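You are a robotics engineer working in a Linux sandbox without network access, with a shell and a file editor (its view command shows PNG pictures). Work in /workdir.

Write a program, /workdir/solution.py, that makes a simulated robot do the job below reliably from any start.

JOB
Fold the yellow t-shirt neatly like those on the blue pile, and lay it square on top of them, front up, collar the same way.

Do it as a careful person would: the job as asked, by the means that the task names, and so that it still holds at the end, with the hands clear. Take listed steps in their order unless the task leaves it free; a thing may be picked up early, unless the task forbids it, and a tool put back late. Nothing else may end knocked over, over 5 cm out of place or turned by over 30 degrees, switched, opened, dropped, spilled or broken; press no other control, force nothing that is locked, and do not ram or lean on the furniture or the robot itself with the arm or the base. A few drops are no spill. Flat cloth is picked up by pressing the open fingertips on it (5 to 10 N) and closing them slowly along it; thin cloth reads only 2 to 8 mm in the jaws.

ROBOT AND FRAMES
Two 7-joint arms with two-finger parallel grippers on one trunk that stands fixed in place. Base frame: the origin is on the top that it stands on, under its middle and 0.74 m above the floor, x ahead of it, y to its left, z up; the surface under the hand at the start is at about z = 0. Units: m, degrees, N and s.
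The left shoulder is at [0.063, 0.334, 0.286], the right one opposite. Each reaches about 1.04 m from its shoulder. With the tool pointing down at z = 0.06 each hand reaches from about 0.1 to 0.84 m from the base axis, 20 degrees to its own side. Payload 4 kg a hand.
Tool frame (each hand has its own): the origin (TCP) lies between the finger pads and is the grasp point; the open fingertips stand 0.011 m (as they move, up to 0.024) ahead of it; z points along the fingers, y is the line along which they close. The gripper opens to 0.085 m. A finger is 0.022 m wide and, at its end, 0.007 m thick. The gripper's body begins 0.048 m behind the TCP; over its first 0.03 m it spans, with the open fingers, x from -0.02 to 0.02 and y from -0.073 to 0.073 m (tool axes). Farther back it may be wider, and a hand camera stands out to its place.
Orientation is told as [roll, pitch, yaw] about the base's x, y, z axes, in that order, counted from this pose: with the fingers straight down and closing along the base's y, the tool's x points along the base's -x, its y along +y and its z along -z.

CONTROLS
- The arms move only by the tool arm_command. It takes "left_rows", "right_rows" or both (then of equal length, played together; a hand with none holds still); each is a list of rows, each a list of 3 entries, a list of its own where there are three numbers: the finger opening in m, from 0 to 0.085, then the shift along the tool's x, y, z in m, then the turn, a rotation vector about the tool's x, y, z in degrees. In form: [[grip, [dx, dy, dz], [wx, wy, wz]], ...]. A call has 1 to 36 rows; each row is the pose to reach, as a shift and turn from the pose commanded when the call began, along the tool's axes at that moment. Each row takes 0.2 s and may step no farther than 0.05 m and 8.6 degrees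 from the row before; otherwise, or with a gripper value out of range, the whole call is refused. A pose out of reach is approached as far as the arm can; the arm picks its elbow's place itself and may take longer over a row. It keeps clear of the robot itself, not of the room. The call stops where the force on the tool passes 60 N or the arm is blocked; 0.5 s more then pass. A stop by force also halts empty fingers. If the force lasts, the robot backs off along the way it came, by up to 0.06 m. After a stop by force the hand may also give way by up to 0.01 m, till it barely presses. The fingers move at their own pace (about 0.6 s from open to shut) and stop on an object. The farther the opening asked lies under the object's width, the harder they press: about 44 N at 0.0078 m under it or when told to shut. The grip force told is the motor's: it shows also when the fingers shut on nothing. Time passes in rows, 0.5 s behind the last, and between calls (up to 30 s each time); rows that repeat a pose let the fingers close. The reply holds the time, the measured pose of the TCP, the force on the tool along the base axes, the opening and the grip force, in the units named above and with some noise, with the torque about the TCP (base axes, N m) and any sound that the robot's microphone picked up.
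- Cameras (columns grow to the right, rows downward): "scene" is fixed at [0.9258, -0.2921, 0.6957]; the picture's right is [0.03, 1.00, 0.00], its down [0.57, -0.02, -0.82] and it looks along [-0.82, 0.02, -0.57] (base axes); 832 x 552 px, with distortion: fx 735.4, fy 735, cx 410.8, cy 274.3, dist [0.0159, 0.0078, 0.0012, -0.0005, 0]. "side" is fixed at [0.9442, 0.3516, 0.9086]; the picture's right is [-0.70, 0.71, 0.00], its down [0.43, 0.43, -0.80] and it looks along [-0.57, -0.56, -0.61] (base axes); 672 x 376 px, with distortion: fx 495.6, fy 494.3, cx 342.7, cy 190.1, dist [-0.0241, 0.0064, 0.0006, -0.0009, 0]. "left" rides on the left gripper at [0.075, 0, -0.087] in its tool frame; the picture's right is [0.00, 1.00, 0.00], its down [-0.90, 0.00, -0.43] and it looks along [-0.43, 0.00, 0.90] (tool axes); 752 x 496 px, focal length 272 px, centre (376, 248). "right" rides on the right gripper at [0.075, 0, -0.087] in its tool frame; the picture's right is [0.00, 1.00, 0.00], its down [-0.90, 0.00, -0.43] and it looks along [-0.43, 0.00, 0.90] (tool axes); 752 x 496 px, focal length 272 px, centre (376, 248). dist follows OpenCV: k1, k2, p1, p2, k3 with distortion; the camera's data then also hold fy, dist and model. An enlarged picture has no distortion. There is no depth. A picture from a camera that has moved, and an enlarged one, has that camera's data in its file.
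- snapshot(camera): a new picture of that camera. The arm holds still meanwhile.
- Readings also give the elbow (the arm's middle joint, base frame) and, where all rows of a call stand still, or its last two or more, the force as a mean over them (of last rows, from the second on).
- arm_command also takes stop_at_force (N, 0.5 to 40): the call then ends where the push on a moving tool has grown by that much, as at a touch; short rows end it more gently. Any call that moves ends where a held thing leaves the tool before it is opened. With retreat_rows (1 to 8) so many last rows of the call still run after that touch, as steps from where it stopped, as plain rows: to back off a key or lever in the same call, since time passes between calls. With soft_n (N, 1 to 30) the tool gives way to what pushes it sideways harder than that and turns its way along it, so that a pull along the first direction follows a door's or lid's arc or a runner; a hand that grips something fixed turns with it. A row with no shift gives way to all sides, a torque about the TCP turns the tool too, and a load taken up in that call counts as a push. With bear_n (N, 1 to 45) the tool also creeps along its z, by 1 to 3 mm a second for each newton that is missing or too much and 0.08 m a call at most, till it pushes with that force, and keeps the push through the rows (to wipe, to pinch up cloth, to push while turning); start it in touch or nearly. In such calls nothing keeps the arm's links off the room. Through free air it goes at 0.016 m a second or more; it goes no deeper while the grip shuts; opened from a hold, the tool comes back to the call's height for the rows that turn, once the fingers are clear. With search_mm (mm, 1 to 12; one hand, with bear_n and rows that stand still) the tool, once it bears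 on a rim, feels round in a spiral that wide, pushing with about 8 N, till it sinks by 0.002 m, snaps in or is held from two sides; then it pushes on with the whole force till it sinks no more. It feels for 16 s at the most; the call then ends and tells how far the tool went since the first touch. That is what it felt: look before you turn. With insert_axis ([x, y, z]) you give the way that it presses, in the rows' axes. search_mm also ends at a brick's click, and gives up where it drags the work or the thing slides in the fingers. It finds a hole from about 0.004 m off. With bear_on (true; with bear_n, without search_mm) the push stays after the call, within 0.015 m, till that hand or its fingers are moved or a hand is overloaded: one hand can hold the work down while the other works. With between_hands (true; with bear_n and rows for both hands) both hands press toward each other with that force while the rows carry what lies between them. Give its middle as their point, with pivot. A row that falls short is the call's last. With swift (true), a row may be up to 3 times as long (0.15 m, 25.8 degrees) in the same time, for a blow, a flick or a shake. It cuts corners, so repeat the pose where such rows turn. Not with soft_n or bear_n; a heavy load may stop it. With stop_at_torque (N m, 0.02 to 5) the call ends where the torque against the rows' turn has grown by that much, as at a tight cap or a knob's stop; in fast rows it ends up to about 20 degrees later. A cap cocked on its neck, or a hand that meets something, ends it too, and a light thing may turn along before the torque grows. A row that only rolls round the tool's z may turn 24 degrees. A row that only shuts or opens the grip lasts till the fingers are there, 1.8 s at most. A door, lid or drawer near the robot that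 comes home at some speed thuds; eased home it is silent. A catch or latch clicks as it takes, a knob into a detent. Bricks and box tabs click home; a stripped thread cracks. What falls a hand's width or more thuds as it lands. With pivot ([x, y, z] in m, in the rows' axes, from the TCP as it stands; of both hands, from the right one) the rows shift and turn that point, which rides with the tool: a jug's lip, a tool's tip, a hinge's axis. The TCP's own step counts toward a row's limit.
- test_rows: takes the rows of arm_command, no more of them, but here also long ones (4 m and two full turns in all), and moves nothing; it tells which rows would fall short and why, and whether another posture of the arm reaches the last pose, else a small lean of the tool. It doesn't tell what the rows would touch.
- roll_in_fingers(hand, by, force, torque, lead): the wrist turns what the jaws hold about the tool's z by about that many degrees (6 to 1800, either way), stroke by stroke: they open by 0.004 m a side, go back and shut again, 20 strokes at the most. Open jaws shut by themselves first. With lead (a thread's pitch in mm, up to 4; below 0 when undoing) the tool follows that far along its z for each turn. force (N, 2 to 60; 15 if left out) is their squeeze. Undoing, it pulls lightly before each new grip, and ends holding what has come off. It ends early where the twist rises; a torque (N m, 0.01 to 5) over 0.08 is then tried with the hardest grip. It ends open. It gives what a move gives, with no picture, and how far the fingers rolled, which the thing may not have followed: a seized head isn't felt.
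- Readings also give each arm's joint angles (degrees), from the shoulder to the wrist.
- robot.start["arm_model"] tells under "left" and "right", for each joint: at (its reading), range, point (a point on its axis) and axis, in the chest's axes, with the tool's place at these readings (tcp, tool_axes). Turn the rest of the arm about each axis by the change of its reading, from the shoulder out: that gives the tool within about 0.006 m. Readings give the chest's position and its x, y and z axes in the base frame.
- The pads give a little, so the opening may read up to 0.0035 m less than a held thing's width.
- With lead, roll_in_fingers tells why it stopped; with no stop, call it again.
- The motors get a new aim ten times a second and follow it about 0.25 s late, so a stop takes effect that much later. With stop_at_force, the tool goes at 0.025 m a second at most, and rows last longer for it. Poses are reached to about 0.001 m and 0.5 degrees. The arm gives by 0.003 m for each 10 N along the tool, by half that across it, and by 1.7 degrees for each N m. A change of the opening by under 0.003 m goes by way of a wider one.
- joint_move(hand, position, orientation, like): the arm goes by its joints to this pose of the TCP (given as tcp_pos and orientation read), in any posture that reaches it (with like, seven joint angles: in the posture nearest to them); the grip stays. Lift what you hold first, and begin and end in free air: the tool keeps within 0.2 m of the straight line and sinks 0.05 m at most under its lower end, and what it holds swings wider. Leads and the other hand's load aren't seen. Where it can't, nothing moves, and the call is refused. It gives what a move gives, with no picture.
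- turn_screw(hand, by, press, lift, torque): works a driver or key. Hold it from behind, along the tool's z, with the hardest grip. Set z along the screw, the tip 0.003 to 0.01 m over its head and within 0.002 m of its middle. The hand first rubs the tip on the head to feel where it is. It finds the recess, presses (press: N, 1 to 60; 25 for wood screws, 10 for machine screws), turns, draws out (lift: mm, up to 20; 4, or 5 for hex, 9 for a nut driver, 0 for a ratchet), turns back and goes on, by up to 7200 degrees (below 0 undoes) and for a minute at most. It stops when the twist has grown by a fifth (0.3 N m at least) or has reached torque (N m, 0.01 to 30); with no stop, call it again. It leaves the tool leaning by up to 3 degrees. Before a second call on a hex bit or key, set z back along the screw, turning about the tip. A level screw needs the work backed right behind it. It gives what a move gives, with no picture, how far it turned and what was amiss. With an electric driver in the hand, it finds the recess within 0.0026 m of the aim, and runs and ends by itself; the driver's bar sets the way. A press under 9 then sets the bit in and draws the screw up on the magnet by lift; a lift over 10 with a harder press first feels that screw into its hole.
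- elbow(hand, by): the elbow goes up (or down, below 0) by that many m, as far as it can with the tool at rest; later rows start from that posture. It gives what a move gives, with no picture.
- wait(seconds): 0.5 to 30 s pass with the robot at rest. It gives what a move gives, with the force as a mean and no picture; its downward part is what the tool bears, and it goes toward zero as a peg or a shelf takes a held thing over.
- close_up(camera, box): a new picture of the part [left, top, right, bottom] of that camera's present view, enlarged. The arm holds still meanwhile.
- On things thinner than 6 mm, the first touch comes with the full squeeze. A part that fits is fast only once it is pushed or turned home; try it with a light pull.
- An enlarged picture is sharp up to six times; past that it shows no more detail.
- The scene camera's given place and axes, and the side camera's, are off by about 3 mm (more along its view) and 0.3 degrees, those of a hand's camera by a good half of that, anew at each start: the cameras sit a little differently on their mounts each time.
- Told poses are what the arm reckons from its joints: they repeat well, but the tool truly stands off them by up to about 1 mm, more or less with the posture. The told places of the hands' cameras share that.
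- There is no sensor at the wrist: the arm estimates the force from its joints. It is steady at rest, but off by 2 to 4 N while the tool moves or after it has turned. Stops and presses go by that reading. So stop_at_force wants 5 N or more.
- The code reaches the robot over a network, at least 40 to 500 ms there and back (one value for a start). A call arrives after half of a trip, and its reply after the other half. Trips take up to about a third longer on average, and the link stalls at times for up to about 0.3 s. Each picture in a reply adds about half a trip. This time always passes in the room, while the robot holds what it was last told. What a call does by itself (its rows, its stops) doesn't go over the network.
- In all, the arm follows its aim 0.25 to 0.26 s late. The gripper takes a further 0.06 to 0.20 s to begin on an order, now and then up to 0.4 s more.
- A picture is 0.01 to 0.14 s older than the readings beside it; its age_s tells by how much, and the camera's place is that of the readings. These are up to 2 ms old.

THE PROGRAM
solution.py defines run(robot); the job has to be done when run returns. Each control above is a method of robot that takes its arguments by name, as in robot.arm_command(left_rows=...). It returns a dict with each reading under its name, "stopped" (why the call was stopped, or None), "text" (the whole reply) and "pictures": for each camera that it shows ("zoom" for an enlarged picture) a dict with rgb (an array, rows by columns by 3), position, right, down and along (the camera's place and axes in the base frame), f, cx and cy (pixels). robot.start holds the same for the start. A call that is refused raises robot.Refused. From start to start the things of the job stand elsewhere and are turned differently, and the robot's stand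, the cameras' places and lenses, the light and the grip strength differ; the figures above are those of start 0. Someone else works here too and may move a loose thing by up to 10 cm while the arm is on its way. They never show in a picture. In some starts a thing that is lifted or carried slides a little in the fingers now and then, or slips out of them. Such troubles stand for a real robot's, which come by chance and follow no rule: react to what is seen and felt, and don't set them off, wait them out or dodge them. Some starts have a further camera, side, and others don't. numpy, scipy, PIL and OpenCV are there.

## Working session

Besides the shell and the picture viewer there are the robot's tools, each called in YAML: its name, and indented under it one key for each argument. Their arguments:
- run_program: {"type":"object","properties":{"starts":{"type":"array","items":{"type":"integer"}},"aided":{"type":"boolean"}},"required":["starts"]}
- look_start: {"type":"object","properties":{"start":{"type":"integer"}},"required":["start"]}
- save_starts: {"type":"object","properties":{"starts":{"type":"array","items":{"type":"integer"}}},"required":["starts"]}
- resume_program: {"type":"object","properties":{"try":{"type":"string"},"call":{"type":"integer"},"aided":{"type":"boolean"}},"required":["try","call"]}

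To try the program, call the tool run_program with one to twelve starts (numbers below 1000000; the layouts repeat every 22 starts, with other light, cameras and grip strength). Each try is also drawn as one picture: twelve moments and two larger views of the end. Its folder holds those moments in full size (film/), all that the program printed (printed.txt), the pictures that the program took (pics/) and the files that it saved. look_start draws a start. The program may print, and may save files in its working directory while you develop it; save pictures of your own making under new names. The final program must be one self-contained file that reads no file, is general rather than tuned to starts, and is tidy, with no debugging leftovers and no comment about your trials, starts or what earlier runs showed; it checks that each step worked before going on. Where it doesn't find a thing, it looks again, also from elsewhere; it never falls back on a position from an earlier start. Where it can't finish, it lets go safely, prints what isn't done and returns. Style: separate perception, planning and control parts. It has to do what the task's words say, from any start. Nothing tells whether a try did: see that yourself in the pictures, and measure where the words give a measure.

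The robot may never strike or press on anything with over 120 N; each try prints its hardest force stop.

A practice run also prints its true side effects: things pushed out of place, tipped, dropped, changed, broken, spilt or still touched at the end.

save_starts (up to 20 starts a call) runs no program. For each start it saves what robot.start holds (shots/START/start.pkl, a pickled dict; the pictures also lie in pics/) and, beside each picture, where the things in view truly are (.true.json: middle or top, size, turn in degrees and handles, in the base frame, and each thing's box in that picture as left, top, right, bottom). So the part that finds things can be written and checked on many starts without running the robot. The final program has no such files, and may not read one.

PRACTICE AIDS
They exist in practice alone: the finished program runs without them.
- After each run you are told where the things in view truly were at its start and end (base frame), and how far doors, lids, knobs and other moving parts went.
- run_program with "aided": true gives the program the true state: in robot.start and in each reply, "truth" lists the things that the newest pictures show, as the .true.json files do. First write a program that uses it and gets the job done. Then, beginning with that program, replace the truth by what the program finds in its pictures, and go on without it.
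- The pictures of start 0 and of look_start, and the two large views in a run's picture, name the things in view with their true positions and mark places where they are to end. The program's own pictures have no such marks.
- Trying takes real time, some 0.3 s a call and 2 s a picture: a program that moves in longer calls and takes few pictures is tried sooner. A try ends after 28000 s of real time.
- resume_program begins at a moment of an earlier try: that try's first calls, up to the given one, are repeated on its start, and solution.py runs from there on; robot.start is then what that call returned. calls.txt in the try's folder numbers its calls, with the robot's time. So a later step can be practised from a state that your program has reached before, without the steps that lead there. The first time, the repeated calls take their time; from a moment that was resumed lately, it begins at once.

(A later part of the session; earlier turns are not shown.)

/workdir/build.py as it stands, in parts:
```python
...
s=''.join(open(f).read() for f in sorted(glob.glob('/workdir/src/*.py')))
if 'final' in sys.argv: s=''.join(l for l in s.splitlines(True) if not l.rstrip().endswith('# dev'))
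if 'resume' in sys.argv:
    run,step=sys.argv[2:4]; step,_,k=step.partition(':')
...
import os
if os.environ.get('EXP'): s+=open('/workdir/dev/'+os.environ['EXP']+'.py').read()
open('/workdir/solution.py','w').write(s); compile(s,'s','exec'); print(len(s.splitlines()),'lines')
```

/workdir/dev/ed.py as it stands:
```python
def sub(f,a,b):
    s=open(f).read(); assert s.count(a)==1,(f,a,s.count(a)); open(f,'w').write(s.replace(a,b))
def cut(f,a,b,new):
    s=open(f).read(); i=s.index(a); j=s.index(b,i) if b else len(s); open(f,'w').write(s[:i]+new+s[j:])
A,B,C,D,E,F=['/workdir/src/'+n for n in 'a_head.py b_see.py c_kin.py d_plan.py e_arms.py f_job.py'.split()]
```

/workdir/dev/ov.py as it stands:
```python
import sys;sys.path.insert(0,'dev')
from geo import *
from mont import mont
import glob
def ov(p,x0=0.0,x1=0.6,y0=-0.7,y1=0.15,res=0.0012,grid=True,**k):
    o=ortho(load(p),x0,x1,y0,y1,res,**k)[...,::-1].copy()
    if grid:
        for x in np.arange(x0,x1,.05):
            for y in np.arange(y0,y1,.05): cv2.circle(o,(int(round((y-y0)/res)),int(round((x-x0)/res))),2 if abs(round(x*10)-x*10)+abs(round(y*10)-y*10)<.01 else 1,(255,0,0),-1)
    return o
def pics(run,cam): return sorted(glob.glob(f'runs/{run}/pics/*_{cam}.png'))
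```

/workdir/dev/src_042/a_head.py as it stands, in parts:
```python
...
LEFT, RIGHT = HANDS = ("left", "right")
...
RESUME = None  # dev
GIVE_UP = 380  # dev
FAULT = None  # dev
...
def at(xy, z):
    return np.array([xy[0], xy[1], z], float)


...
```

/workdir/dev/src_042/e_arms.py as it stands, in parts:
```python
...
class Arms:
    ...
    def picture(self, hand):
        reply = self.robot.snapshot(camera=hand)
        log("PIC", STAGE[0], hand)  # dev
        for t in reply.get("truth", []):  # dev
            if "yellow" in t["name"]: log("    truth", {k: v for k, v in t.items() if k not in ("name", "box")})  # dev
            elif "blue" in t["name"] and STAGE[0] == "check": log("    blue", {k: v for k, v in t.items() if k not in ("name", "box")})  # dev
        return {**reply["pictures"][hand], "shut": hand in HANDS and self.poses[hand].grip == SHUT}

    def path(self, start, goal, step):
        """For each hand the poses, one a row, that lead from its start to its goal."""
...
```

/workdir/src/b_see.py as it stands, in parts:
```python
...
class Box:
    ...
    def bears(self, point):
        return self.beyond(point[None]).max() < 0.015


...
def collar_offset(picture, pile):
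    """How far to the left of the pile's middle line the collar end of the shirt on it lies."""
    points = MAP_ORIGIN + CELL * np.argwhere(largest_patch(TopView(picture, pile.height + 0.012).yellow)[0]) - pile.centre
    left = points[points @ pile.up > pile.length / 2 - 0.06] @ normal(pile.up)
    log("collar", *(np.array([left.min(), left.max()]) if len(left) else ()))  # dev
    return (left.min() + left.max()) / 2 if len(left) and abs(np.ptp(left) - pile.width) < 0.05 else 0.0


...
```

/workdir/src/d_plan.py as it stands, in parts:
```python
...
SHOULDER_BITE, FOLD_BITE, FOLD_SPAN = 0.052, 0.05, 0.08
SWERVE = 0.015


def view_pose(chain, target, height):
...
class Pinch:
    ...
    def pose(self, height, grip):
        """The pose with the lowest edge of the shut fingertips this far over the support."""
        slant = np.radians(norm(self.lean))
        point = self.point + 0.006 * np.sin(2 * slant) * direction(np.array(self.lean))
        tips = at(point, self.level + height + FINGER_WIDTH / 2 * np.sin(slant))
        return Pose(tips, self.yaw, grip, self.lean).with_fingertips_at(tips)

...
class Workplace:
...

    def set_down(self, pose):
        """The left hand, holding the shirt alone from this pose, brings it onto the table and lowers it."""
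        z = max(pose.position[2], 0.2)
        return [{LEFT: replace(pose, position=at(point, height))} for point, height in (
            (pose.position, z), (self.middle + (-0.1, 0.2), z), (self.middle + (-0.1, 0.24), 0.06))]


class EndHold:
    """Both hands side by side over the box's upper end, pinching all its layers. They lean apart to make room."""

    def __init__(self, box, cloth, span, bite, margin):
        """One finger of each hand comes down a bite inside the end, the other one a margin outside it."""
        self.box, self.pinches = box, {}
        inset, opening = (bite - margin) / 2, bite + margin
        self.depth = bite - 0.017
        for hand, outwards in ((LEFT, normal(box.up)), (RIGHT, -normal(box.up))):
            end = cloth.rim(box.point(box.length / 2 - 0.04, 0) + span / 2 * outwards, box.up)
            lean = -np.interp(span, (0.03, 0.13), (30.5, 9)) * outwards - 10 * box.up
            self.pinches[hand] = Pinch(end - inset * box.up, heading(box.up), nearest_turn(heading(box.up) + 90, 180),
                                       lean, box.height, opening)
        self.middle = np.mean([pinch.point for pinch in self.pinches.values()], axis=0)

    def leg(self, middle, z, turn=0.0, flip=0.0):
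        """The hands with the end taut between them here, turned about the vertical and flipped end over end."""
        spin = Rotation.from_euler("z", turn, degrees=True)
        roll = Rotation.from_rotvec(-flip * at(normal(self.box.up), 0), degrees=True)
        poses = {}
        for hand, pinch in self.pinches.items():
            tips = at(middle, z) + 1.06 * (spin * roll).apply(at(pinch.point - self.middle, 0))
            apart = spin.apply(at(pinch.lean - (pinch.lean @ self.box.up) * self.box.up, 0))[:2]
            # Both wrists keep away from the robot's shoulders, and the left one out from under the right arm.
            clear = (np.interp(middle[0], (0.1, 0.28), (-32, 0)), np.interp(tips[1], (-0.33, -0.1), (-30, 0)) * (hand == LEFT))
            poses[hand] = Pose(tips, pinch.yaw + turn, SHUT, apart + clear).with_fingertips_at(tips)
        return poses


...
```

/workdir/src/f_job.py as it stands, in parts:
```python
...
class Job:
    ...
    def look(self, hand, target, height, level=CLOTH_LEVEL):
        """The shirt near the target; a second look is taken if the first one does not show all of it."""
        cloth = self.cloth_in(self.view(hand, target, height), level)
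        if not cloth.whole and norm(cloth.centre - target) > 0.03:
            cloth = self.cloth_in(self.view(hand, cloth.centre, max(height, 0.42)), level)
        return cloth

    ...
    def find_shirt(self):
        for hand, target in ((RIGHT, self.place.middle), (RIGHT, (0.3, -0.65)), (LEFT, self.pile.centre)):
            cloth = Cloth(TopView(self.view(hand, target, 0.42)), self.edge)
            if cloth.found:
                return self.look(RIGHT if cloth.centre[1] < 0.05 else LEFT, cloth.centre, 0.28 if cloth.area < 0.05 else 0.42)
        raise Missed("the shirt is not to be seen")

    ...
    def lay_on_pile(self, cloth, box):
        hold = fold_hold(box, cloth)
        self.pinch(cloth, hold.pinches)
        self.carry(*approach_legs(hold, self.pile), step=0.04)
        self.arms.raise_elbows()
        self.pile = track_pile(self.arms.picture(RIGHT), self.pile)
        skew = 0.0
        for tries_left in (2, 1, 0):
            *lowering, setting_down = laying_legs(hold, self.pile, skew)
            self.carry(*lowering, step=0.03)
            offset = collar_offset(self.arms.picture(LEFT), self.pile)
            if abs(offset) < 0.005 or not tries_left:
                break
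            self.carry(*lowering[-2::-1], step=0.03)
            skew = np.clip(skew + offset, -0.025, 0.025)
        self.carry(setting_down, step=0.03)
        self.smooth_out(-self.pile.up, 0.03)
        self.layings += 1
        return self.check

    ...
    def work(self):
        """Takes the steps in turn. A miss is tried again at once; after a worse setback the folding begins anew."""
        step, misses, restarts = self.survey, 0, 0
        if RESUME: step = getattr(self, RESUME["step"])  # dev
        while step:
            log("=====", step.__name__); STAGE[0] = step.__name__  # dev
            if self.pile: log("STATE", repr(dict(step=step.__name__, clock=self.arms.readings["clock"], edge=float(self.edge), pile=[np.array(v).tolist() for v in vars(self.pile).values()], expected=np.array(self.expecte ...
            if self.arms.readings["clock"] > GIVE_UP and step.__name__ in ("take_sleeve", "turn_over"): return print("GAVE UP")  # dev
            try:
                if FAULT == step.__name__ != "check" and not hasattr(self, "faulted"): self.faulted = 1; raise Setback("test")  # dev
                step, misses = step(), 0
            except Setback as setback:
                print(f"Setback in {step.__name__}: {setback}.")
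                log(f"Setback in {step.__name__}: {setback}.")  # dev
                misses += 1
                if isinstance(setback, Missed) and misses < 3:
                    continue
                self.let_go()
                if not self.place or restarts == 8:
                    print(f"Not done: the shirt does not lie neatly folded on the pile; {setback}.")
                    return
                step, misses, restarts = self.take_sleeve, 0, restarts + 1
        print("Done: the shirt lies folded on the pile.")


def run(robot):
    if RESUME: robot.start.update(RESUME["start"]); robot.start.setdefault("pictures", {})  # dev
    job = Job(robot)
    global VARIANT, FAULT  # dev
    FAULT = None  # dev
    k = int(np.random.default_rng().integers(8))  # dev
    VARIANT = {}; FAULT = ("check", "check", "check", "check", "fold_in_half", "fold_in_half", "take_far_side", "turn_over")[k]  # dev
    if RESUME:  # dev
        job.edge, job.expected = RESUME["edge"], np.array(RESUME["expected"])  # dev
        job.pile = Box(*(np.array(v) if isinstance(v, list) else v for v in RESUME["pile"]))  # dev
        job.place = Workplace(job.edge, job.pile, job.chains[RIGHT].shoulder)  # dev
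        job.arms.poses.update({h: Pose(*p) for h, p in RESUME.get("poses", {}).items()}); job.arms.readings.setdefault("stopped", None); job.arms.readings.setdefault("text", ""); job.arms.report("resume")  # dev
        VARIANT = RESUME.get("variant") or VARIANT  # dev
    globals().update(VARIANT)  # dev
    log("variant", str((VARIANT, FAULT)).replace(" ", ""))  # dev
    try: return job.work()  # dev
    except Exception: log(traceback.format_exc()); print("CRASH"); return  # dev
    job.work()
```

```bash
cd /workdir && cat > /tmp/e2.py <<'EOF'
import sys; sys.path.insert(0,'/workdir/dev')
from ed import *
cut(D,'    def set_down(self, pose):','class EndHold:','''    def set_down(self, pose):
        """The left hand, holding the shirt alone from this pose, brings it in over the table and lowers it."""
        over_table = np.minimum(pose.position[:2], self.middle + (-0.1, 0.21))
        z = max(pose.position[2], 0.12)
        return [{LEFT: replace(pose, position=at(over_table, height))} for height in (z, 0.12)]


''')
sub(F,'''                return self.look(RIGHT if cloth.centre[1] < 0.05 else LEFT, cloth.centre, 0.28 if cloth.area < 0.05 else 0.42)
''','''                hand = RIGHT if cloth.centre[1] < 0.05 else LEFT
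                if self.pile.bears(cloth.centre):
                    return self.look(hand, cloth.centre, 0.36, self.pile.height + 0.008)
                return self.look(hand, cloth.centre, 0.28 if cloth.area < 0.05 else 0.42)
''')
sub(F,'        skew = 0.0\n','        skew = SETTLING\n')
sub(F,'offset = collar_offset(self.arms.picture(LEFT), self.pile)','offset = collar_offset(self.arms.picture(LEFT), self.pile) + SETTLING')
sub(D,'SWERVE = 0.015\n','SWERVE = 0.015\nSETTLING = -0.004  # The collar end sags this far to its left when it is set down.\n')
sub(F,'''("check", "check", "check", "check", "fold_in_half", "fold_in_half", "take_far_side", "turn_over")[k]''','''("check", "check", "check", "pick_up", "fold_in_half", "fold_in_half", "take_far_side", "turn_over")[k]''')
sub(A,'GIVE_UP = 380','GIVE_UP = 480')
EOF
python3 /tmp/e2.py; grep -n "SETTLING" src/*; grep -h -A1 "^collar" runs/042*/log.txt | grep -c collar;  python3 dev/sum.py 42 | head -40
```

```text
src/d_plan.py:16:SETTLING = -0.004  # The collar end sags this far to its left when it is set down.
src/f_job.py:292:        skew = SETTLING
src/f_job.py:296:            offset = collar_offset(self.arms.picture(LEFT), self.pile) + SETTLING
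11
220 | ({},'take_far_side') | !Setback in take_far_side: test. | half 81 91 | strip 418 171 | bun 233 167 (11 1 6 6) 5° z41 | !NOTE ['left hand out of reach, approached as far as the arm can: row 1'] | col -1 186 | RES edges 0 6 -3 3; 225 177 (11 4 5 5) -2° z39
221 | ({},'fold_in_half') | half 92 100 | !Setback in fold_in_half: test. | free 0.0 0.18 | !Setback in take_both_sleeves: the way to the shirt is blocked: the hands would meet. | !Setback in take_both_sleeves: the way to the shirt is blocked: the hands would meet. | !Setback in take_both_sleeves: the way to the shirt is blocked: the hands would meet. | !NOTE ['right hand out of reach, approached as far as the arm can: row 1'] | !NOTE ['left hand out of reach, approached as far as the arm can: row 1'] | !NOTE ['left hand out of reach, approached as far as the arm can: row 1'] | half 85 97 | strip 418 179 | bun 221 184 (9 2 0 3) 2° z40 | !NOTE ['left hand out of reach, approached as far as the arm can: row 1'] | col -4 197 | RES edges 5 -3 0 6; 219 186 (8 1 2 4) -1° z35
223 | ({},'take_far_side') | !Setback in take_far_side: test. | half 77 91 | strip 403 182 | bun 222 195 (9 1 2 0) 3° z44 | !NOTE ['left hand out of reach, approached as far as the arm can: row 1'] | col -7 194 | col -1 197 | RES edges 0 -7 1 18; 212 195 (14 3 4 5) -3° z39
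224 | ({},'check') | half 87 94 | strip 419 180 | bun 231 186 (9 3 2 4) 2° z39 | !NOTE ['left hand out of reach, approached as far as the arm can: row 1'] | col 1 194 | RES edges -2 9 -2 3; 225 183 (11 3 3 4) -0° z37 | !Setback in check: test. | !Setback in take_sleeve: the shirt seems to have moved. | free 0.7 -inf | !NOTE ['left hand out of reach, approached as far as the arm can: row 1'] | !Setback in turn_over: the shirt does not lie flat. | !NOTE ['right hand out of reach, approached as far as the arm can: row 1'] | !NOTE ['left hand out of reach, approached as far as the arm can: row 1'] | half 83 95 | strip 420 176 | bun 222 188 (9 1 1 1) 3° z37 | col -4 190 | RES edges -10 2 -1 13; 216 186 (6 2 2 9) -1° z34
226 | ({},'check') | half 91 99 | strip 419 180 | bun 241 186 (9 1 1 1) 3° z33 | col -1 194 | RES edges 7 6 -7 7; 236 184 (7 3 3 4) 1° z33 | !Setback in check: test. | !Setback in take_sleeve: the pinch failed: the shirt slipped out of the fingers. | !Setback in take_sleeve: the pinch failed: the shirt slipped out of the fingers. | !Setback in take_sleeve: the pinch failed: the shirt slipped out of the fingers. | !Setback in take_sleeve: the pinch failed: the shirt slipped out of the fingers. | !NOTE ['right hand out of reach, approached as far as the arm can: row 1'] | !Setback in take_hem: the shirt is not where it should be. | !NOTE ['right hand out of reach, approached as far as the arm can: row 1 (row 1: joint 1 at | !Setback in take_sleeve: a move ended early (out of reach). | !NOTE ['right hand out of reach, approached as far as the arm can: row 1'] | !NOTE ['right hand out of reach, approached as far as the arm can: row 34 (row 34: joint 1 
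227 | ({},'fold_in_half') | half 94 97 | !Setback in fold_in_half: test. | !Setback in take_far_side: the far sleeve does not lie spread out. | !NOTE ['left hand out of reach, approached as far as the arm can: row 1'] | free 0.7 -inf | !NOTE ['left hand out of reach, approached as far as the arm can: row 1'] | free 0.7 -inf | !NOTE ['left hand out of reach, approached as far as the arm can: row 1'] | free 1.0 -0.1 | free 0.7 -inf | !Setback in take_hem: the shirt is not where it should be.
229 | ({},'check') | half 84 93 | strip 424 173 | bun 235 176 (12 1 0 2) 5° z43 | col 5 185 | RES edges -3 5 -2 -2; 219 180 (15 3 1 3) -2° z35 | !Setback in check: test. | !Setback in take_sleeve: the shirt seems to have moved. | !Setback in take_sleeve: the pinch failed: the shirt slipped out of the fingers. | !Setback in take_sleeve: the pinch failed: the shirt slipped out of the fingers. | !Setback in take_sleeve: the pinch failed: the shirt slipped out of the fingers. | !Setback in take_sleeve: the pinch failed: the shirt slipped out of the fingers. | !Setback in take_sleeve: the pinch failed: the shirt slipped out of the fingers. | !Setback in take_sleeve: the pinch failed: the shirt slipped out of the fingers. | !Setback in take_sleeve: the pinch failed: the shirt slipped out of the fingers. | !Setback in take_sleeve: the pinch failed: the shirt slipped out of the fingers. | !Setback in take_sleeve: the pinch failed: the shirt slipped out of the fingers.
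230 | ({},'fold_in_half') | half 86 91 | !Setback in fold_in_half: test. | !NOTE ['left hand out of reach, approached as far as the arm can: row 1'] | !Setback in take_hem: the shirt is not where it should be. | !NOTE ['left hand out of reach, approached as far as the arm can: row 1'] | free -1.0 0.45 | !Setback in take_far_side: the far sleeve does not lie spread out. | !NOTE ['left hand out of reach, approached as far as the arm can: row 1'] | half 65 87 | !NOTE ['left hand out of reach, approached as far as the arm can: row 1'] | half 93 94 | strip 420 172 | bun 219 184 (6 1 1 3) 6° z36 | !NOTE ['left hand out of reach, approached as far as the arm can: row 1'] | col -11 195 | col 0 196 | RES edges 2 -9 3 6; 213 189 (8 1 6 5) -1° z34
233 | ({},'turn_over') | !Setback in turn_over: test. | free 0.7 0.38 | free 0.7 -inf | !Setback in take_hem: the shirt is not where it should be. | !Setback in take_hem: the shirt is not where it should be. | free 0.7 -inf | free 0.7 -inf | free 0.9 0.14
235 | ({},'check') | half 63 91 | half 82 93 | half 88 97 | strip 420 174 | bun 218 180 (16 0 25 3) 6° z40 | !NOTE ['left hand out of reach, approached as far as the arm can: row 1'] | col -1 192 | RES edges 11 -9 -1 15; 216 179 (8 2 9 10) -5° z37 | !Setback in check: test. | !Setback in take_sleeve: the shirt seems to have moved. | !Setback in take_sleeve: the pinch failed: the shirt slipped out of the fingers. | !Setback in take_sleeve: the pinch failed: the shirt slipped out of the fingers. | !Setback in take_sleeve: the pinch failed: the shirt slipped out of the fingers. | !Setback in take_sleeve: the pinch failed: the shirt slipped out of the fingers. | !Setback in take_sleeve: the shirt seems to have moved. | !Setback in take_sleeve: the pinch failed: the shirt slipped out of the fingers.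 | !Setback in take_sleeve: the pinch failed: the shirt slipped out of the fingers. | !Setback in take_sleeve: the pinch failed: the shirt slipped out of the fingers. | !Setback in take_sleeve: the pinch failed: the shirt slipped out of the fingers.
237 | ({},'fold_in_half') | half 90 98 | !Setback in fold_in_half: test. | !NOTE ['left hand out of reach, approached as far as the arm can: row 1'] | free 0.7 -inf | !NOTE ["right hand out of reach, approached as far as the arm can: row 29 (row 29: the arm  | !Setback in take_both_sleeves: a move ended early (out of reach). | free 0.9 0.34 | !NOTE ["right hand out of reach, approached as far as the arm can: row 29 (row 29: the arm  | !Setback in take_both_sleeves: a move ended early (out of reach). | free -1.0 0.49 | !NOTE ['left hand out of reach, approached as far as the arm can: row 3 (row 3: the arm wou | !Setback in turn_over: a move ended early (out of reach). | !NOTE ['left hand out of reach, approached as far as the arm can: row 2 (row 2: the arm wou
240 | ({},'turn_over') | !Setback in turn_over: test. | free 0.7 -inf | !Setback in turn_over: the shirt does not lie flat. | free 0.8 0.46 | free 0.7 -inf | free 0.8 0.24 | free 0.7 -inf | !Setback in take_hem: the hem does not lie straight. | free 0.7 -inf
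```

```bash
cd /workdir && cat > /tmp/e3.py <<'EOF'
import sys; sys.path.insert(0,'/workdir/dev')
from ed import *
sub(F,'        skew = SETTLING\n','        skew = -SETTLING\n')
sub(F,'self.pile) + SETTLING','self.pile) - SETTLING')
sub(D,'SETTLING = -0.004  # The collar end sags this far to its left when it is set down.','SETTLING = 0.004  # The collar end sags this far to the right when the fold is set down.')
sub(F,'''    VARIANT = {}; FAULT = (''','''    VARIANT = {}; FAULT = INJECT and (''')
sub(A,'FAULT = None  # dev\n','FAULT = None  # dev\nINJECT = None  # dev\n')
sub('/workdir/build.py',"if 'resume' in sys.argv:","if 'inject' in sys.argv: s=s.replace('INJECT = None','INJECT = True')\nif 'resume' in sys.argv:")
sub(F,'restarts == 8','restarts == 10')
EOF
python3 /tmp/e3.py; python3 build.py; sed -n 80,140p dev/mock.py; timeout 550 python3 dev/mock.py 0 4 7 2>&1 | tail -30
```

```text
1380 lines
        im=np.full((496,752,3),150,np.uint8)
        v,u=np.indices((496,752)); g=S.unproject(pic,np.c_[u.ravel(),v.ravel()],0).reshape(496,752,2); im[g[...,0]<s.E]=205
        def draw(P,z,col):
            P=np.concatenate([np.linspace(a,b,8) for a,b in zip(P,np.roll(P,-1,0))])
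            cv2.fillPoly(im,[np.int32(np.clip(S.project(pic,np.c_[P,np.full(len(P),z)]),-2e4,2e4)*16)],col,shift=4)
        draw(place(rect(.0925,-.1145,.1145),(s.E-.18,s.Yp),181),.032,(55,70,120))
        Y=(205,160,55); w=s.job.place; kite=[(0,.22),(.03,.29),(0,.32),(-.03,.29)]
        if st=='spread' and c<3 or st=='take_sleeve': P=SHIRT.copy(); P[:,1]=np.clip(P[:,1],.17,.37); o=(w.middle[0]+.28,w.end-.31); draw(place(P,o,180),.004,Y); draw(place(kite,o,180),.004,(200,60,50))
        elif st in('spread','take_hem'): o=(s.E-.05,w.middle[1]); draw(place(SHIRT,o,175),.004,Y); draw(place(kite,o,175),.004,(200,60,50))
        elif st in('turn_over','take_far_side'):
            P=SHIRT.copy(); P[:,0]=np.maximum(P[:,0],-.09)
            draw(place(P,w.far_side.point(.03 if (c,st)==(1,'turn_over') else 0,0),S.heading(w.far_side.up)),.004,Y)
        elif st=='fold_in_half':
            if c==1: s.o=s.job.expected-(0,.205)
            draw(place(rect(.087,0,.422),s.o,90),.008,Y)
        elif st=='pick_up':
            if c==1: s.o=s.job.expected+(0,.305)
            draw(place(rect(.095,.195,.422),s.o,-90),.012,Y); draw(place(kite,s.o,-90),.012,(200,60,50))
        elif st=='check': o=(s.E-.18+.308,s.Yp); draw(place(rect(.095,.195,.422),o,180),.052,Y); draw(place(kite,o,180),.052,(200,60,50))
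        pic['rgb']=im; r['pictures']={camera:pic}
        if s.save: cv2.imwrite(f'/tmp/mk/{s.t:06.1f}_{st}.png',im[...,::-1])
        return r
S.surface_level=lambda *a:0.035
S.stitch_contrast=lambda *a:0.08
STAGES='survey take_sleeve spread take_hem turn_over take_far_side fold_in_half pick_up check let_go'.split()
if __name__=='__main__':
    os.system('rm -rf /tmp/mk log.txt; mkdir -p /tmp/mk')
    for n in [int(a) for a in sys.argv[1:]] or LAY:
        m=Mock(n); m.save=len(sys.argv)==2; S.run(m)
        print(n,'t=%.0f'%m.t,{k:round(v,3) for k,v in m.worst.items() if v<.03})
Done: the shirt lies folded on the pile.
0 t=137 {('pick_up', 'arms'): 0.018}
Done: the shirt lies folded on the pile.
4 t=138 {('pick_up', 'arms'): 0.017}
Done: the shirt lies folded on the pile.
7 t=140 {('pick_up', 'arms'): 0.019}
```

run_program:
  starts: [264,265,266,267,268,269,270,271,272,273,274,275]

```text
start 264: the program ran to its end; ended at 155 s after 77 calls; force stops 0; side effects: none; picture: runs/043_start264/film.png
truly, at the start (base frame, m): yellow t-shirt middle [0.286, -0.252, 0.035], its own corners (two of the hem, then the upper outer ends) [[0.33, -0.236, 0.003], [0.288, -0.239, 0.001], [0.225, -0.192, 0.001], [0.328, -0.347, 0.001]], the middle of its top edge [0.237, -0.278, 0.007], 21% lying open; folded blue t-shirt middle [0.339, 0.125, 0.031], turned 91.0 degrees; folded blue t-shirt middle [0.34, 0.133, 0.01], turned 89.0 degrees
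truly, at the end (base frame, m): yellow t-shirt middle [0.351, 0.119, 0.054], its own corners (two of the hem, then the upper outer ends) [[0.288, 0.092, 0.051], [0.285, 0.141, 0.049], [0.281, 0.076, 0.065], [0.305, 0.057, 0.052]], the middle of its top edge [0.226, 0.107, 0.04], 29% lying open; folded blue t-shirt middle [0.341, 0.125, 0.031], turned 91.0 degrees; folded blue t-shirt middle [0.342, 0.133, 0.01], turned 89.0 degrees
Done: the shirt lies folded on the pile.

start 265: the program ran to its end; ended at 162 s after 74 calls; force stops 0; side effects: none; picture: runs/043_start265/film.png
truly, at the start (base frame, m): yellow t-shirt middle [0.3, -0.295, 0.035], its own corners (two of the hem, then the upper outer ends) [[0.346, -0.299, 0.003], [0.307, -0.284, 0.001], [0.269, -0.216, 0.001], [0.299, -0.4, 0.001]], the middle of its top edge [0.245, -0.299, 0.007], 21% lying open; folded blue t-shirt middle [0.289, 0.125, 0.031], turned 91.0 degrees; folded blue t-shirt middle [0.29, 0.133, 0.01], turned 89.0 degrees
truly, at the end (base frame, m): yellow t-shirt middle [0.293, 0.121, 0.055], its own corners (two of the hem, then the upper outer ends) [[0.214, 0.093, 0.051], [0.241, 0.151, 0.058], [0.215, 0.102, 0.059], [0.233, 0.12, 0.05]], the middle of its top edge [0.188, 0.118, 0.043], 27% lying open; folded blue t-shirt middle [0.29, 0.125, 0.031], turned 91.0 degrees; folded blue t-shirt middle [0.29, 0.133, 0.01], turned 89.0 degrees
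Done: the shirt lies folded on the pile.

start 266: the program ran to its end; ended at 158 s after 80 calls; force stops 0; side effects: none; picture: runs/043_start266/film.png
truly, at the start (base frame, m): yellow t-shirt middle [0.388, -0.289, 0.035], its own corners (two of the hem, then the upper outer ends) [[0.435, -0.288, 0.003], [0.394, -0.277, 0.001], [0.349, -0.213, 0.001], [0.398, -0.393, 0.001]], the middle of its top edge [0.334, -0.298, 0.007], 20% lying open; folded blue t-shirt middle [0.339, 0.125, 0.031], turned 91.0 degrees; folded blue t-shirt middle [0.34, 0.133, 0.01], turned 89.0 degrees
truly, at the end (base frame, m): yellow t-shirt middle [0.349, 0.125, 0.054], its own corners (two of the hem, then the upper outer ends) [[0.278, 0.093, 0.052], [0.267, 0.125, 0.051], [0.304, 0.079, 0.067], [0.304, 0.079, 0.051]], the middle of its top edge [0.235, 0.132, 0.043], 28% lying open; folded blue t-shirt middle [0.34, 0.125, 0.031], turned 91.0 degrees; folded blue t-shirt middle [0.341, 0.133, 0.01], turned 89.0 degrees
Done: the shirt lies folded on the pile.

start 267: the program ran to its end; ended at 180 s after 77 calls; force stops 0; side effects: none; picture: runs/043_start267/film.png
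truly, at the start (base frame, m): yellow t-shirt middle [0.292, -0.099, 0.035], its own corners (two of the hem, then the upper outer ends) [[0.334, -0.079, 0.003], [0.293, -0.086, 0.001], [0.225, -0.046, 0.001], [0.344, -0.19, 0.001]], the middle of its top edge [0.246, -0.13, 0.007], 21% lying open; folded blue t-shirt middle [0.289, 0.275, 0.031], turned 91.0 degrees; folded blue t-shirt middle [0.29, 0.283, 0.01], turned 89.0 degrees
truly, at the end (base frame, m): yellow t-shirt middle [0.298, 0.27, 0.055], its own corners (two of the hem, then the upper outer ends) [[0.233, 0.25, 0.052], [0.247, 0.284, 0.056], [0.237, 0.248, 0.068], [0.251, 0.197, 0.05]], the middle of its top edge [0.183, 0.266, 0.043], 28% lying open; folded blue t-shirt middle [0.292, 0.275, 0.031], turned 91.0 degrees; folded blue t-shirt middle [0.292, 0.284, 0.01], turned 89.0 degrees
Done: the shirt lies folded on the pile.

start 268: the program ran to its end; ended at 168 s after 82 calls; force stops 0; side effects: none; picture: runs/043_start268/film.png
truly, at the start (base frame, m): yellow t-shirt middle [0.26, -0.254, 0.035], its own corners (two of the hem, then the upper outer ends) [[0.305, -0.243, 0.003], [0.263, -0.241, 0.001], [0.205, -0.188, 0.001], [0.292, -0.353, 0.001]], the middle of its top edge [0.209, -0.275, 0.007], 21% lying open; folded blue t-shirt middle [0.239, 0.075, 0.031], turned 91.0 degrees; folded blue t-shirt middle [0.24, 0.083, 0.01], turned 89.0 degrees
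truly, at the end (base frame, m): yellow t-shirt middle [0.248, 0.078, 0.054], its own corners (two of the hem, then the upper outer ends) [[0.187, 0.047, 0.052], [0.196, 0.089, 0.061], [0.187, 0.037, 0.064], [0.192, 0.082, 0.052]], the middle of its top edge [0.129, 0.06, 0.043], 29% lying open; folded blue t-shirt middle [0.239, 0.075, 0.031], turned 91.0 degrees; folded blue t-shirt middle [0.24, 0.083, 0.01], turned 89.0 degrees
Done: the shirt lies folded on the pile.

start 269: the program ran to its end; ended at 182 s after 87 calls; force stops 0; side effects: none; picture: runs/043_start269/film.png
truly, at the start (base frame, m): yellow t-shirt middle [0.334, -0.189, 0.035], its own corners (two of the hem, then the upper outer ends) [[0.378, -0.202, 0.003], [0.343, -0.18, 0.001], [0.32, -0.105, 0.001], [0.312, -0.291, 0.001]], the middle of its top edge [0.279, -0.181, 0.007], 20% lying open; folded blue t-shirt middle [0.339, 0.225, 0.031], turned 91.0 degrees; folded blue t-shirt middle [0.34, 0.233, 0.01], turned 89.0 degrees
truly, at the end (base frame, m): yellow t-shirt middle [0.348, 0.222, 0.055], its own corners (two of the hem, then the upper outer ends) [[0.273, 0.195, 0.052], [0.255, 0.23, 0.052], [0.297, 0.179, 0.072], [0.327, 0.192, 0.05]], the middle of its top edge [0.236, 0.22, 0.043], 26% lying open; folded blue t-shirt middle [0.339, 0.225, 0.031], turned 91.0 degrees; folded blue t-shirt middle [0.34, 0.233, 0.01], turned 89.0 degrees
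Done: the shirt lies folded on the pile.

start 270: the program ran to its end; ended at 154 s after 73 calls; force stops 0; side effects: none; picture: runs/043_start270/film.png
truly, at the start (base frame, m): yellow t-shirt middle [0.261, -0.32, 0.035], its own corners (two of the hem, then the upper outer ends) [[0.305, -0.334, 0.003], [0.27, -0.311, 0.001], [0.248, -0.236, 0.001], [0.238, -0.422, 0.001]], the middle of its top edge [0.206, -0.312, 0.007], 21% lying open; folded blue t-shirt middle [0.339, 0.025, 0.031], turned 91.0 degrees; folded blue t-shirt middle [0.34, 0.033, 0.01], turned 89.0 degrees
truly, at the end (base frame, m): yellow t-shirt middle [0.343, 0.022, 0.054], its own corners (two of the hem, then the upper outer ends) [[0.278, -0.016, 0.05], [0.281, 0.031, 0.049], [0.262, 0.005, 0.049], [0.314, -0.05, 0.053]], the middle of its top edge [0.222, 0.013, 0.036], 29% lying open; folded blue t-shirt middle [0.341, 0.025, 0.031], turned 91.0 degrees; folded blue t-shirt middle [0.341, 0.033, 0.01], turned 89.0 degrees
Done: the shirt lies folded on the pile.

start 271: the program ran to its end; ended at 175 s after 75 calls; force stops 0; side effects: none; picture: runs/043_start271/film.png
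truly, at the start (base frame, m): yellow t-shirt middle [0.324, -0.065, 0.035], its own corners (two of the hem, then the upper outer ends) [[0.368, -0.052, 0.003], [0.327, -0.052, 0.001], [0.267, 0.0, 0.001], [0.358, -0.163, 0.001]], the middle of its top edge [0.273, -0.087, 0.007], 21% lying open; folded blue t-shirt middle [0.339, 0.325, 0.031], turned 91.0 degrees; folded blue t-shirt middle [0.34, 0.334, 0.01], turned 89.0 degrees
truly, at the end (base frame, m): yellow t-shirt middle [0.356, 0.322, 0.055], its own corners (two of the hem, then the upper outer ends) [[0.303, 0.283, 0.047], [0.301, 0.308, 0.043], [0.298, 0.308, 0.064], [0.297, 0.27, 0.045]], the middle of its top edge [0.237, 0.327, 0.043], 30% lying open; folded blue t-shirt middle [0.339, 0.325, 0.031], turned 91.0 degrees; folded blue t-shirt middle [0.34, 0.333, 0.01], turned 89.0 degrees
Done: the shirt lies folded on the pile.

start 272: the program ran to its end; ended at 167 s after 78 calls; force stops 0; side effects: none; picture: runs/043_start272/film.png
truly, at the start (base frame, m): yellow t-shirt middle [0.346, 0.007, 0.035], its own corners (two of the hem, then the upper outer ends) [[0.392, 0.004, 0.003], [0.353, 0.018, 0.001], [0.314, 0.086, 0.001], [0.347, -0.098, 0.001]], the middle of its top edge [0.291, 0.003, 0.007], 21% lying open; folded blue t-shirt middle [0.339, 0.325, 0.031], turned 91.0 degrees; folded blue t-shirt middle [0.34, 0.334, 0.01], turned 89.0 degrees
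truly, at the end (base frame, m): yellow t-shirt middle [0.352, 0.322, 0.054], its own corners (two of the hem, then the upper outer ends) [[0.29, 0.292, 0.05], [0.287, 0.331, 0.054], [0.281, 0.286, 0.066], [0.29, 0.275, 0.052]], the middle of its top edge [0.231, 0.315, 0.042], 29% lying open; folded blue t-shirt middle [0.342, 0.325, 0.031], turned 92.0 degrees; folded blue t-shirt middle [0.343, 0.333, 0.01], turned 89.0 degrees
Done: the shirt lies folded on the pile.

start 273: the program ran to its end; ended at 171 s after 78 calls; force stops 0; side effects: none; picture: runs/043_start273/film.png
truly, at the start (base frame, m): yellow t-shirt middle [0.298, -0.066, 0.035], its own corners (two of the hem, then the upper outer ends) [[0.339, -0.044, 0.003], [0.298, -0.053, 0.001], [0.228, -0.017, 0.001], [0.355, -0.154, 0.001]], the middle of its top edge [0.254, -0.1, 0.006], 20% lying open; folded blue t-shirt middle [0.289, 0.275, 0.031], turned 91.0 degrees
truly, at the end (base frame, m): yellow t-shirt middle [0.3, 0.269, 0.056], its own corners (two of the hem, then the upper outer ends) [[0.232, 0.26, 0.05], [0.237, 0.282, 0.051], [0.244, 0.241, 0.073], [0.271, 0.212, 0.052]], the middle of its top edge [0.182, 0.266, 0.043], 27% lying open; folded blue t-shirt middle [0.291, 0.275, 0.031], turned 92.0 degrees; folded blue t-shirt middle [0.291, 0.284, 0.01], turned 89.0 degrees
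Done: the shirt lies folded on the pile.

start 274: the program ran to its end; ended at 255 s after 114 calls; force stops 0; side effects: none; picture: runs/043_start274/film.png
truly, at the start (base frame, m): yellow t-shirt middle [0.323, -0.243, 0.035], its own corners (two of the hem, then the upper outer ends) [[0.369, -0.249, 0.003], [0.331, -0.233, 0.001], [0.296, -0.162, 0.001], [0.317, -0.348, 0.001]], the middle of its top edge [0.268, -0.244, 0.007], 21% lying open; folded blue t-shirt middle [0.289, 0.175, 0.031], turned 91.0 degrees; folded blue t-shirt middle [0.29, 0.183, 0.01], turned 89.0 degrees
truly, at the end (base frame, m): yellow t-shirt middle [0.306, 0.176, 0.054], its own corners (two of the hem, then the upper outer ends) [[0.241, 0.149, 0.054], [0.249, 0.186, 0.06], [0.221, 0.162, 0.053], [0.274, 0.144, 0.054]], the middle of its top edge [0.189, 0.169, 0.043], 29% lying open; folded blue t-shirt middle [0.291, 0.176, 0.031], turned 91.0 degrees; folded blue t-shirt middle [0.292, 0.184, 0.01], turned 88.0 degrees
Setback in take_hem: the hem does not lie straight.
Done: the shirt lies folded on the pile.

start 275: the program ran to its end; ended at 164 s after 72 calls; force stops 0; side effects: none; picture: runs/043_start275/film.png
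truly, at the start (base frame, m): yellow t-shirt middle [0.321, -0.395, 0.035], its own corners (two of the hem, then the upper outer ends) [[0.368, -0.396, 0.003], [0.328, -0.383, 0.001], [0.285, -0.317, 0.001], [0.327, -0.499, 0.001]], the middle of its top edge [0.267, -0.402, 0.007], 21% lying open; folded blue t-shirt middle [0.339, 0.025, 0.031], turned 91.0 degrees; folded blue t-shirt middle [0.34, 0.033, 0.01], turned 89.0 degrees
truly, at the end (base frame, m): yellow t-shirt middle [0.358, 0.023, 0.054], its own corners (two of the hem, then the upper outer ends) [[0.315, -0.013, 0.051], [0.318, 0.035, 0.059], [0.272, -0.002, 0.047], [0.286, 0.016, 0.043]], the middle of its top edge [0.228, 0.02, 0.043], 32% lying open; folded blue t-shirt middle [0.34, 0.025, 0.031], turned 91.0 degrees; folded blue t-shirt middle [0.341, 0.033, 0.01], turned 89.0 degrees
Done: the shirt lies folded on the pile.
```

```bash
cd /workdir && cp -r src dev/src_043; python3 dev/sum.py 43 | sed "s/| !NOTE \['[a-z]* hand out of reach, approached as far as the arm can: row 1'\]//g"; cat dev/fin2.py; python3 dev/fin2.py 43
```

```text
264 | ({},None) | half 82 98 | strip 416 173 | bun 234 181 (10 0 3 3) 2°  | col -4 187 | col 3 185 | RES edges 10 2 2 -9; 230 180 (8 1 0 0) 3°
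265 | ({},None) | half 70 83 | strip 408 175 | bun 218 182 (8 0 1 9) 2°  | col 5 203 | RES edges 1 -7 4 6; 210 187 (11 1 2 11) 1°
266 | ({},None) | half 89 98 | strip 423 175 | bun 228 186 (9 -1 1 2) 1°  | col 3 186 | RES edges 2 -3 5 6; 217 192 (8 1 4 3) 0°
267 | ({},None) | half 88 96 | strip 420 176 | bun 226 184 (9 0 0 1) 4° | col -4 188 | col 2 188 | RES edges 3 -7 0 1; 216 186 (10 1 3 1) -2°
268 | ({},None) | half 89 98 | strip 424 182 | bun 226 192 (9 0 2 0) 6°   | col 3 194 | RES edges 9 -2 6 5; 224 191 (7 0 2 3) 5°
269 | ({},None) | half 92 95 | strip 423 178 | bun 223 185 (8 0 2 2) 6°  | col -6 191 | col 2 191 | RES edges -2 -3 -1 -5; 214 180 (5 2 2 0) 3°
270 | ({},None) | half 87 97 | strip 423 179 | bun 229 190 (10 -1 1 1) 6° | col 1 202 | RES edges 12 -6 1 7; 227 190 (9 3 6 2) -2°
271 | ({},None) | half 80 93 | strip 420 176 | bun 228 187 (4 0 1 1) 2° | col 1 201 | RES edges -3 4 7 14; 221 195 (13 5 1 4) -5°
272 | ({},None) | half 92 97 | strip 429 177 | bun 237 182 (9 1 0 4) 5° | col -3 183 | col 1 184 | RES edges 3 6 2 -4; 227 184 (6 3 2 2) 2°
273 | ({},None) | half 79 89 | strip 418 169 | bun 228 179 (9 1 0 0) 2°  | col -7 183 | col 4 188 | RES edges 4 -7 -2 -5; 216 179 (12 3 3 1) -2°
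274 | ({},None) | !Setback in take_hem: the hem does not lie straight. | half 68 92 | half 87 99 | strip 421 176 | bun 232 188 (8 -1 0 2) 1°  | col -2 191 | col 2 199 | RES edges -6 5 2 16; 219 190 (12 6 3 9) -4°
275 | ({},None) | half 83 90 | strip 415 177 | bun 246 187 (7 1 1 0) 0° | col 6 207 | RES edges 4 15 14 9; 241 201 (6 1 5 5) 1°
"""final measures from the pictures only (works for the final build)"""
import sys; sys.path.insert(0,'dev')
from st import *
import solution as S
S.log=lambda *a:None
mm=lambda v:' '.join('%d'%round(x*1000) for x in np.atleast_1d(v))
ims=[];lab=[]
for r in runs(int(sys.argv[1])):
    fs=sorted(glob.glob(f'runs/{r}/pics/*left.png'))
    pile=None
    for f in fs[-2::-1]:
        pile=S.find_pile(load(f),.042)
        if pile and pile.length*pile.width>.04: break
    c=S.Cloth(S.TopView(load(fs[-1]),.054),.6)
    if not c.found: print(r,'no cloth'); continue
    b=S.fitted_box(c,pile.up); e=pile.beyond(c.outline)
    print(r[9:],'edges',mm(e),'size diff',mm([e[0]+e[1],e[2]+e[3]]),'box',mm([b.length,b.width]),'out',mm(b.beyond(c.outline)),'turn %.0f'%S.nearest_turn(S.heading(b.up)-S.heading(pile.up),0),'|',open(f'runs/{r}/printed.txt').read().strip().replace('\n',' / '))
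    p=pile.centre
    im=ov(fs[-1],p[0]-0.16,p[0]+0.16,p[1]-0.16,p[1]+0.16,res=0.32/380,z=0.055,grid=False)
    cv2.polylines(im,[np.int32((pile.corners()-p+.16)[:,::-1]*380/.32)],True,(255,0,0),1)
    ims.append(im); lab.append(r[9:])
mont(ims,4,380,'dev/m.png',lab)
264 edges 9 1 2 -9 size diff 10 -7 box 229 178 out 7 1 1 0 turn 1 | Done: the shirt lies folded on the pile.
265 edges 2 -7 4 7 size diff -5 11 box 211 185 out 11 0 2 13 turn -0 | Done: the shirt lies folded on the pile.
266 edges 2 -3 4 6 size diff -1 11 box 217 193 out 8 1 2 3 turn -1 | Done: the shirt lies folded on the pile.
267 edges 3 -7 0 1 size diff -4 1 box 216 186 out 10 1 3 1 turn -2 | Done: the shirt lies folded on the pile.
268 edges 8 -2 6 5 size diff 7 11 box 224 192 out 7 0 2 2 turn 3 | Done: the shirt lies folded on the pile.
269 edges -2 -3 -1 -5 size diff -5 -6 box 214 180 out 5 1 2 0 turn 2 | Done: the shirt lies folded on the pile.
270 edges 12 -6 1 6 size diff 6 8 box 229 190 out 10 1 7 1 turn -3 | Done: the shirt lies folded on the pile.
271 edges -4 4 6 14 size diff 1 20 box 222 196 out 12 4 1 4 turn -6 | Done: the shirt lies folded on the pile.
272 edges 3 6 2 -5 size diff 10 -3 box 225 183 out 7 4 2 1 turn 0 | Done: the shirt lies folded on the pile.
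273 edges 4 -7 -2 -5 size diff -3 -7 box 216 179 out 12 3 3 1 turn -3 | Done: the shirt lies folded on the pile.
274 edges -6 5 2 15 size diff -1 17 box 220 190 out 10 5 2 7 turn -5 | Setback in take_hem: the hem does not lie straight. / Done: the shirt lies folded on the pile.
275 edges 4 15 14 9 size diff 19 22 box 240 201 out 7 2 6 4 turn -1 | Done: the shirt lies folded on the pile.
```

View /workdir/dev/m.png

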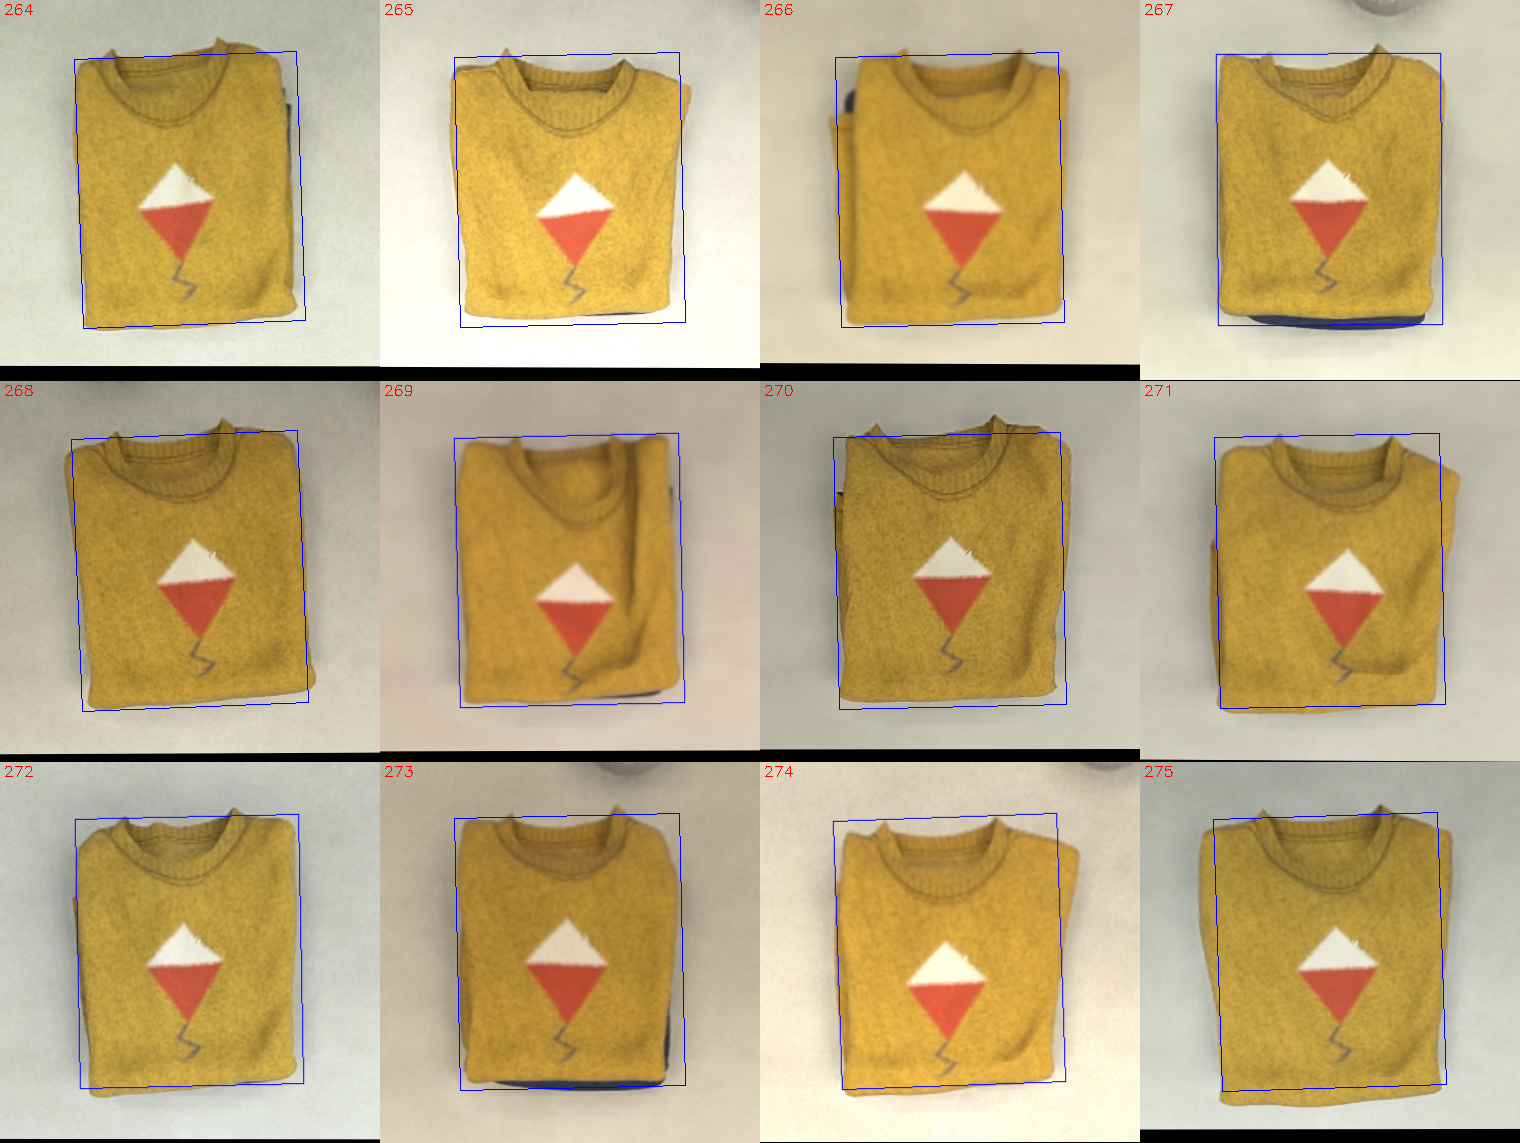

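```bash
cd /workdir && cat dev/side.py; python3 dev/side.py 43
```

```text
import sys; sys.path.insert(0,'dev')
from st import *
ims=[];lab=[]
for r in runs(int(sys.argv[1])):
    f=sorted(glob.glob(f'runs/{r}/film/*.png'))[-1]
    im=cv2.imread(f); g=im.astype(float)
    m=((g[...,2]-g[...,0])/(g[...,2]+20)>.45)&(g[...,1]>.6*g[...,2])
    n,l,s,c=cv2.connectedComponentsWithStats(np.uint8(m)); 
    if n<2: continue
    x,y=c[1+np.argmax(s[1:,4])]
    ims.append(cv2.resize(cv2.getRectSubPix(im,(200,160),(x,y+8)),(600,480),interpolation=cv2.INTER_CUBIC)); lab.append(r[9:])
mont(ims,4,380,'dev/m.png',lab)
```

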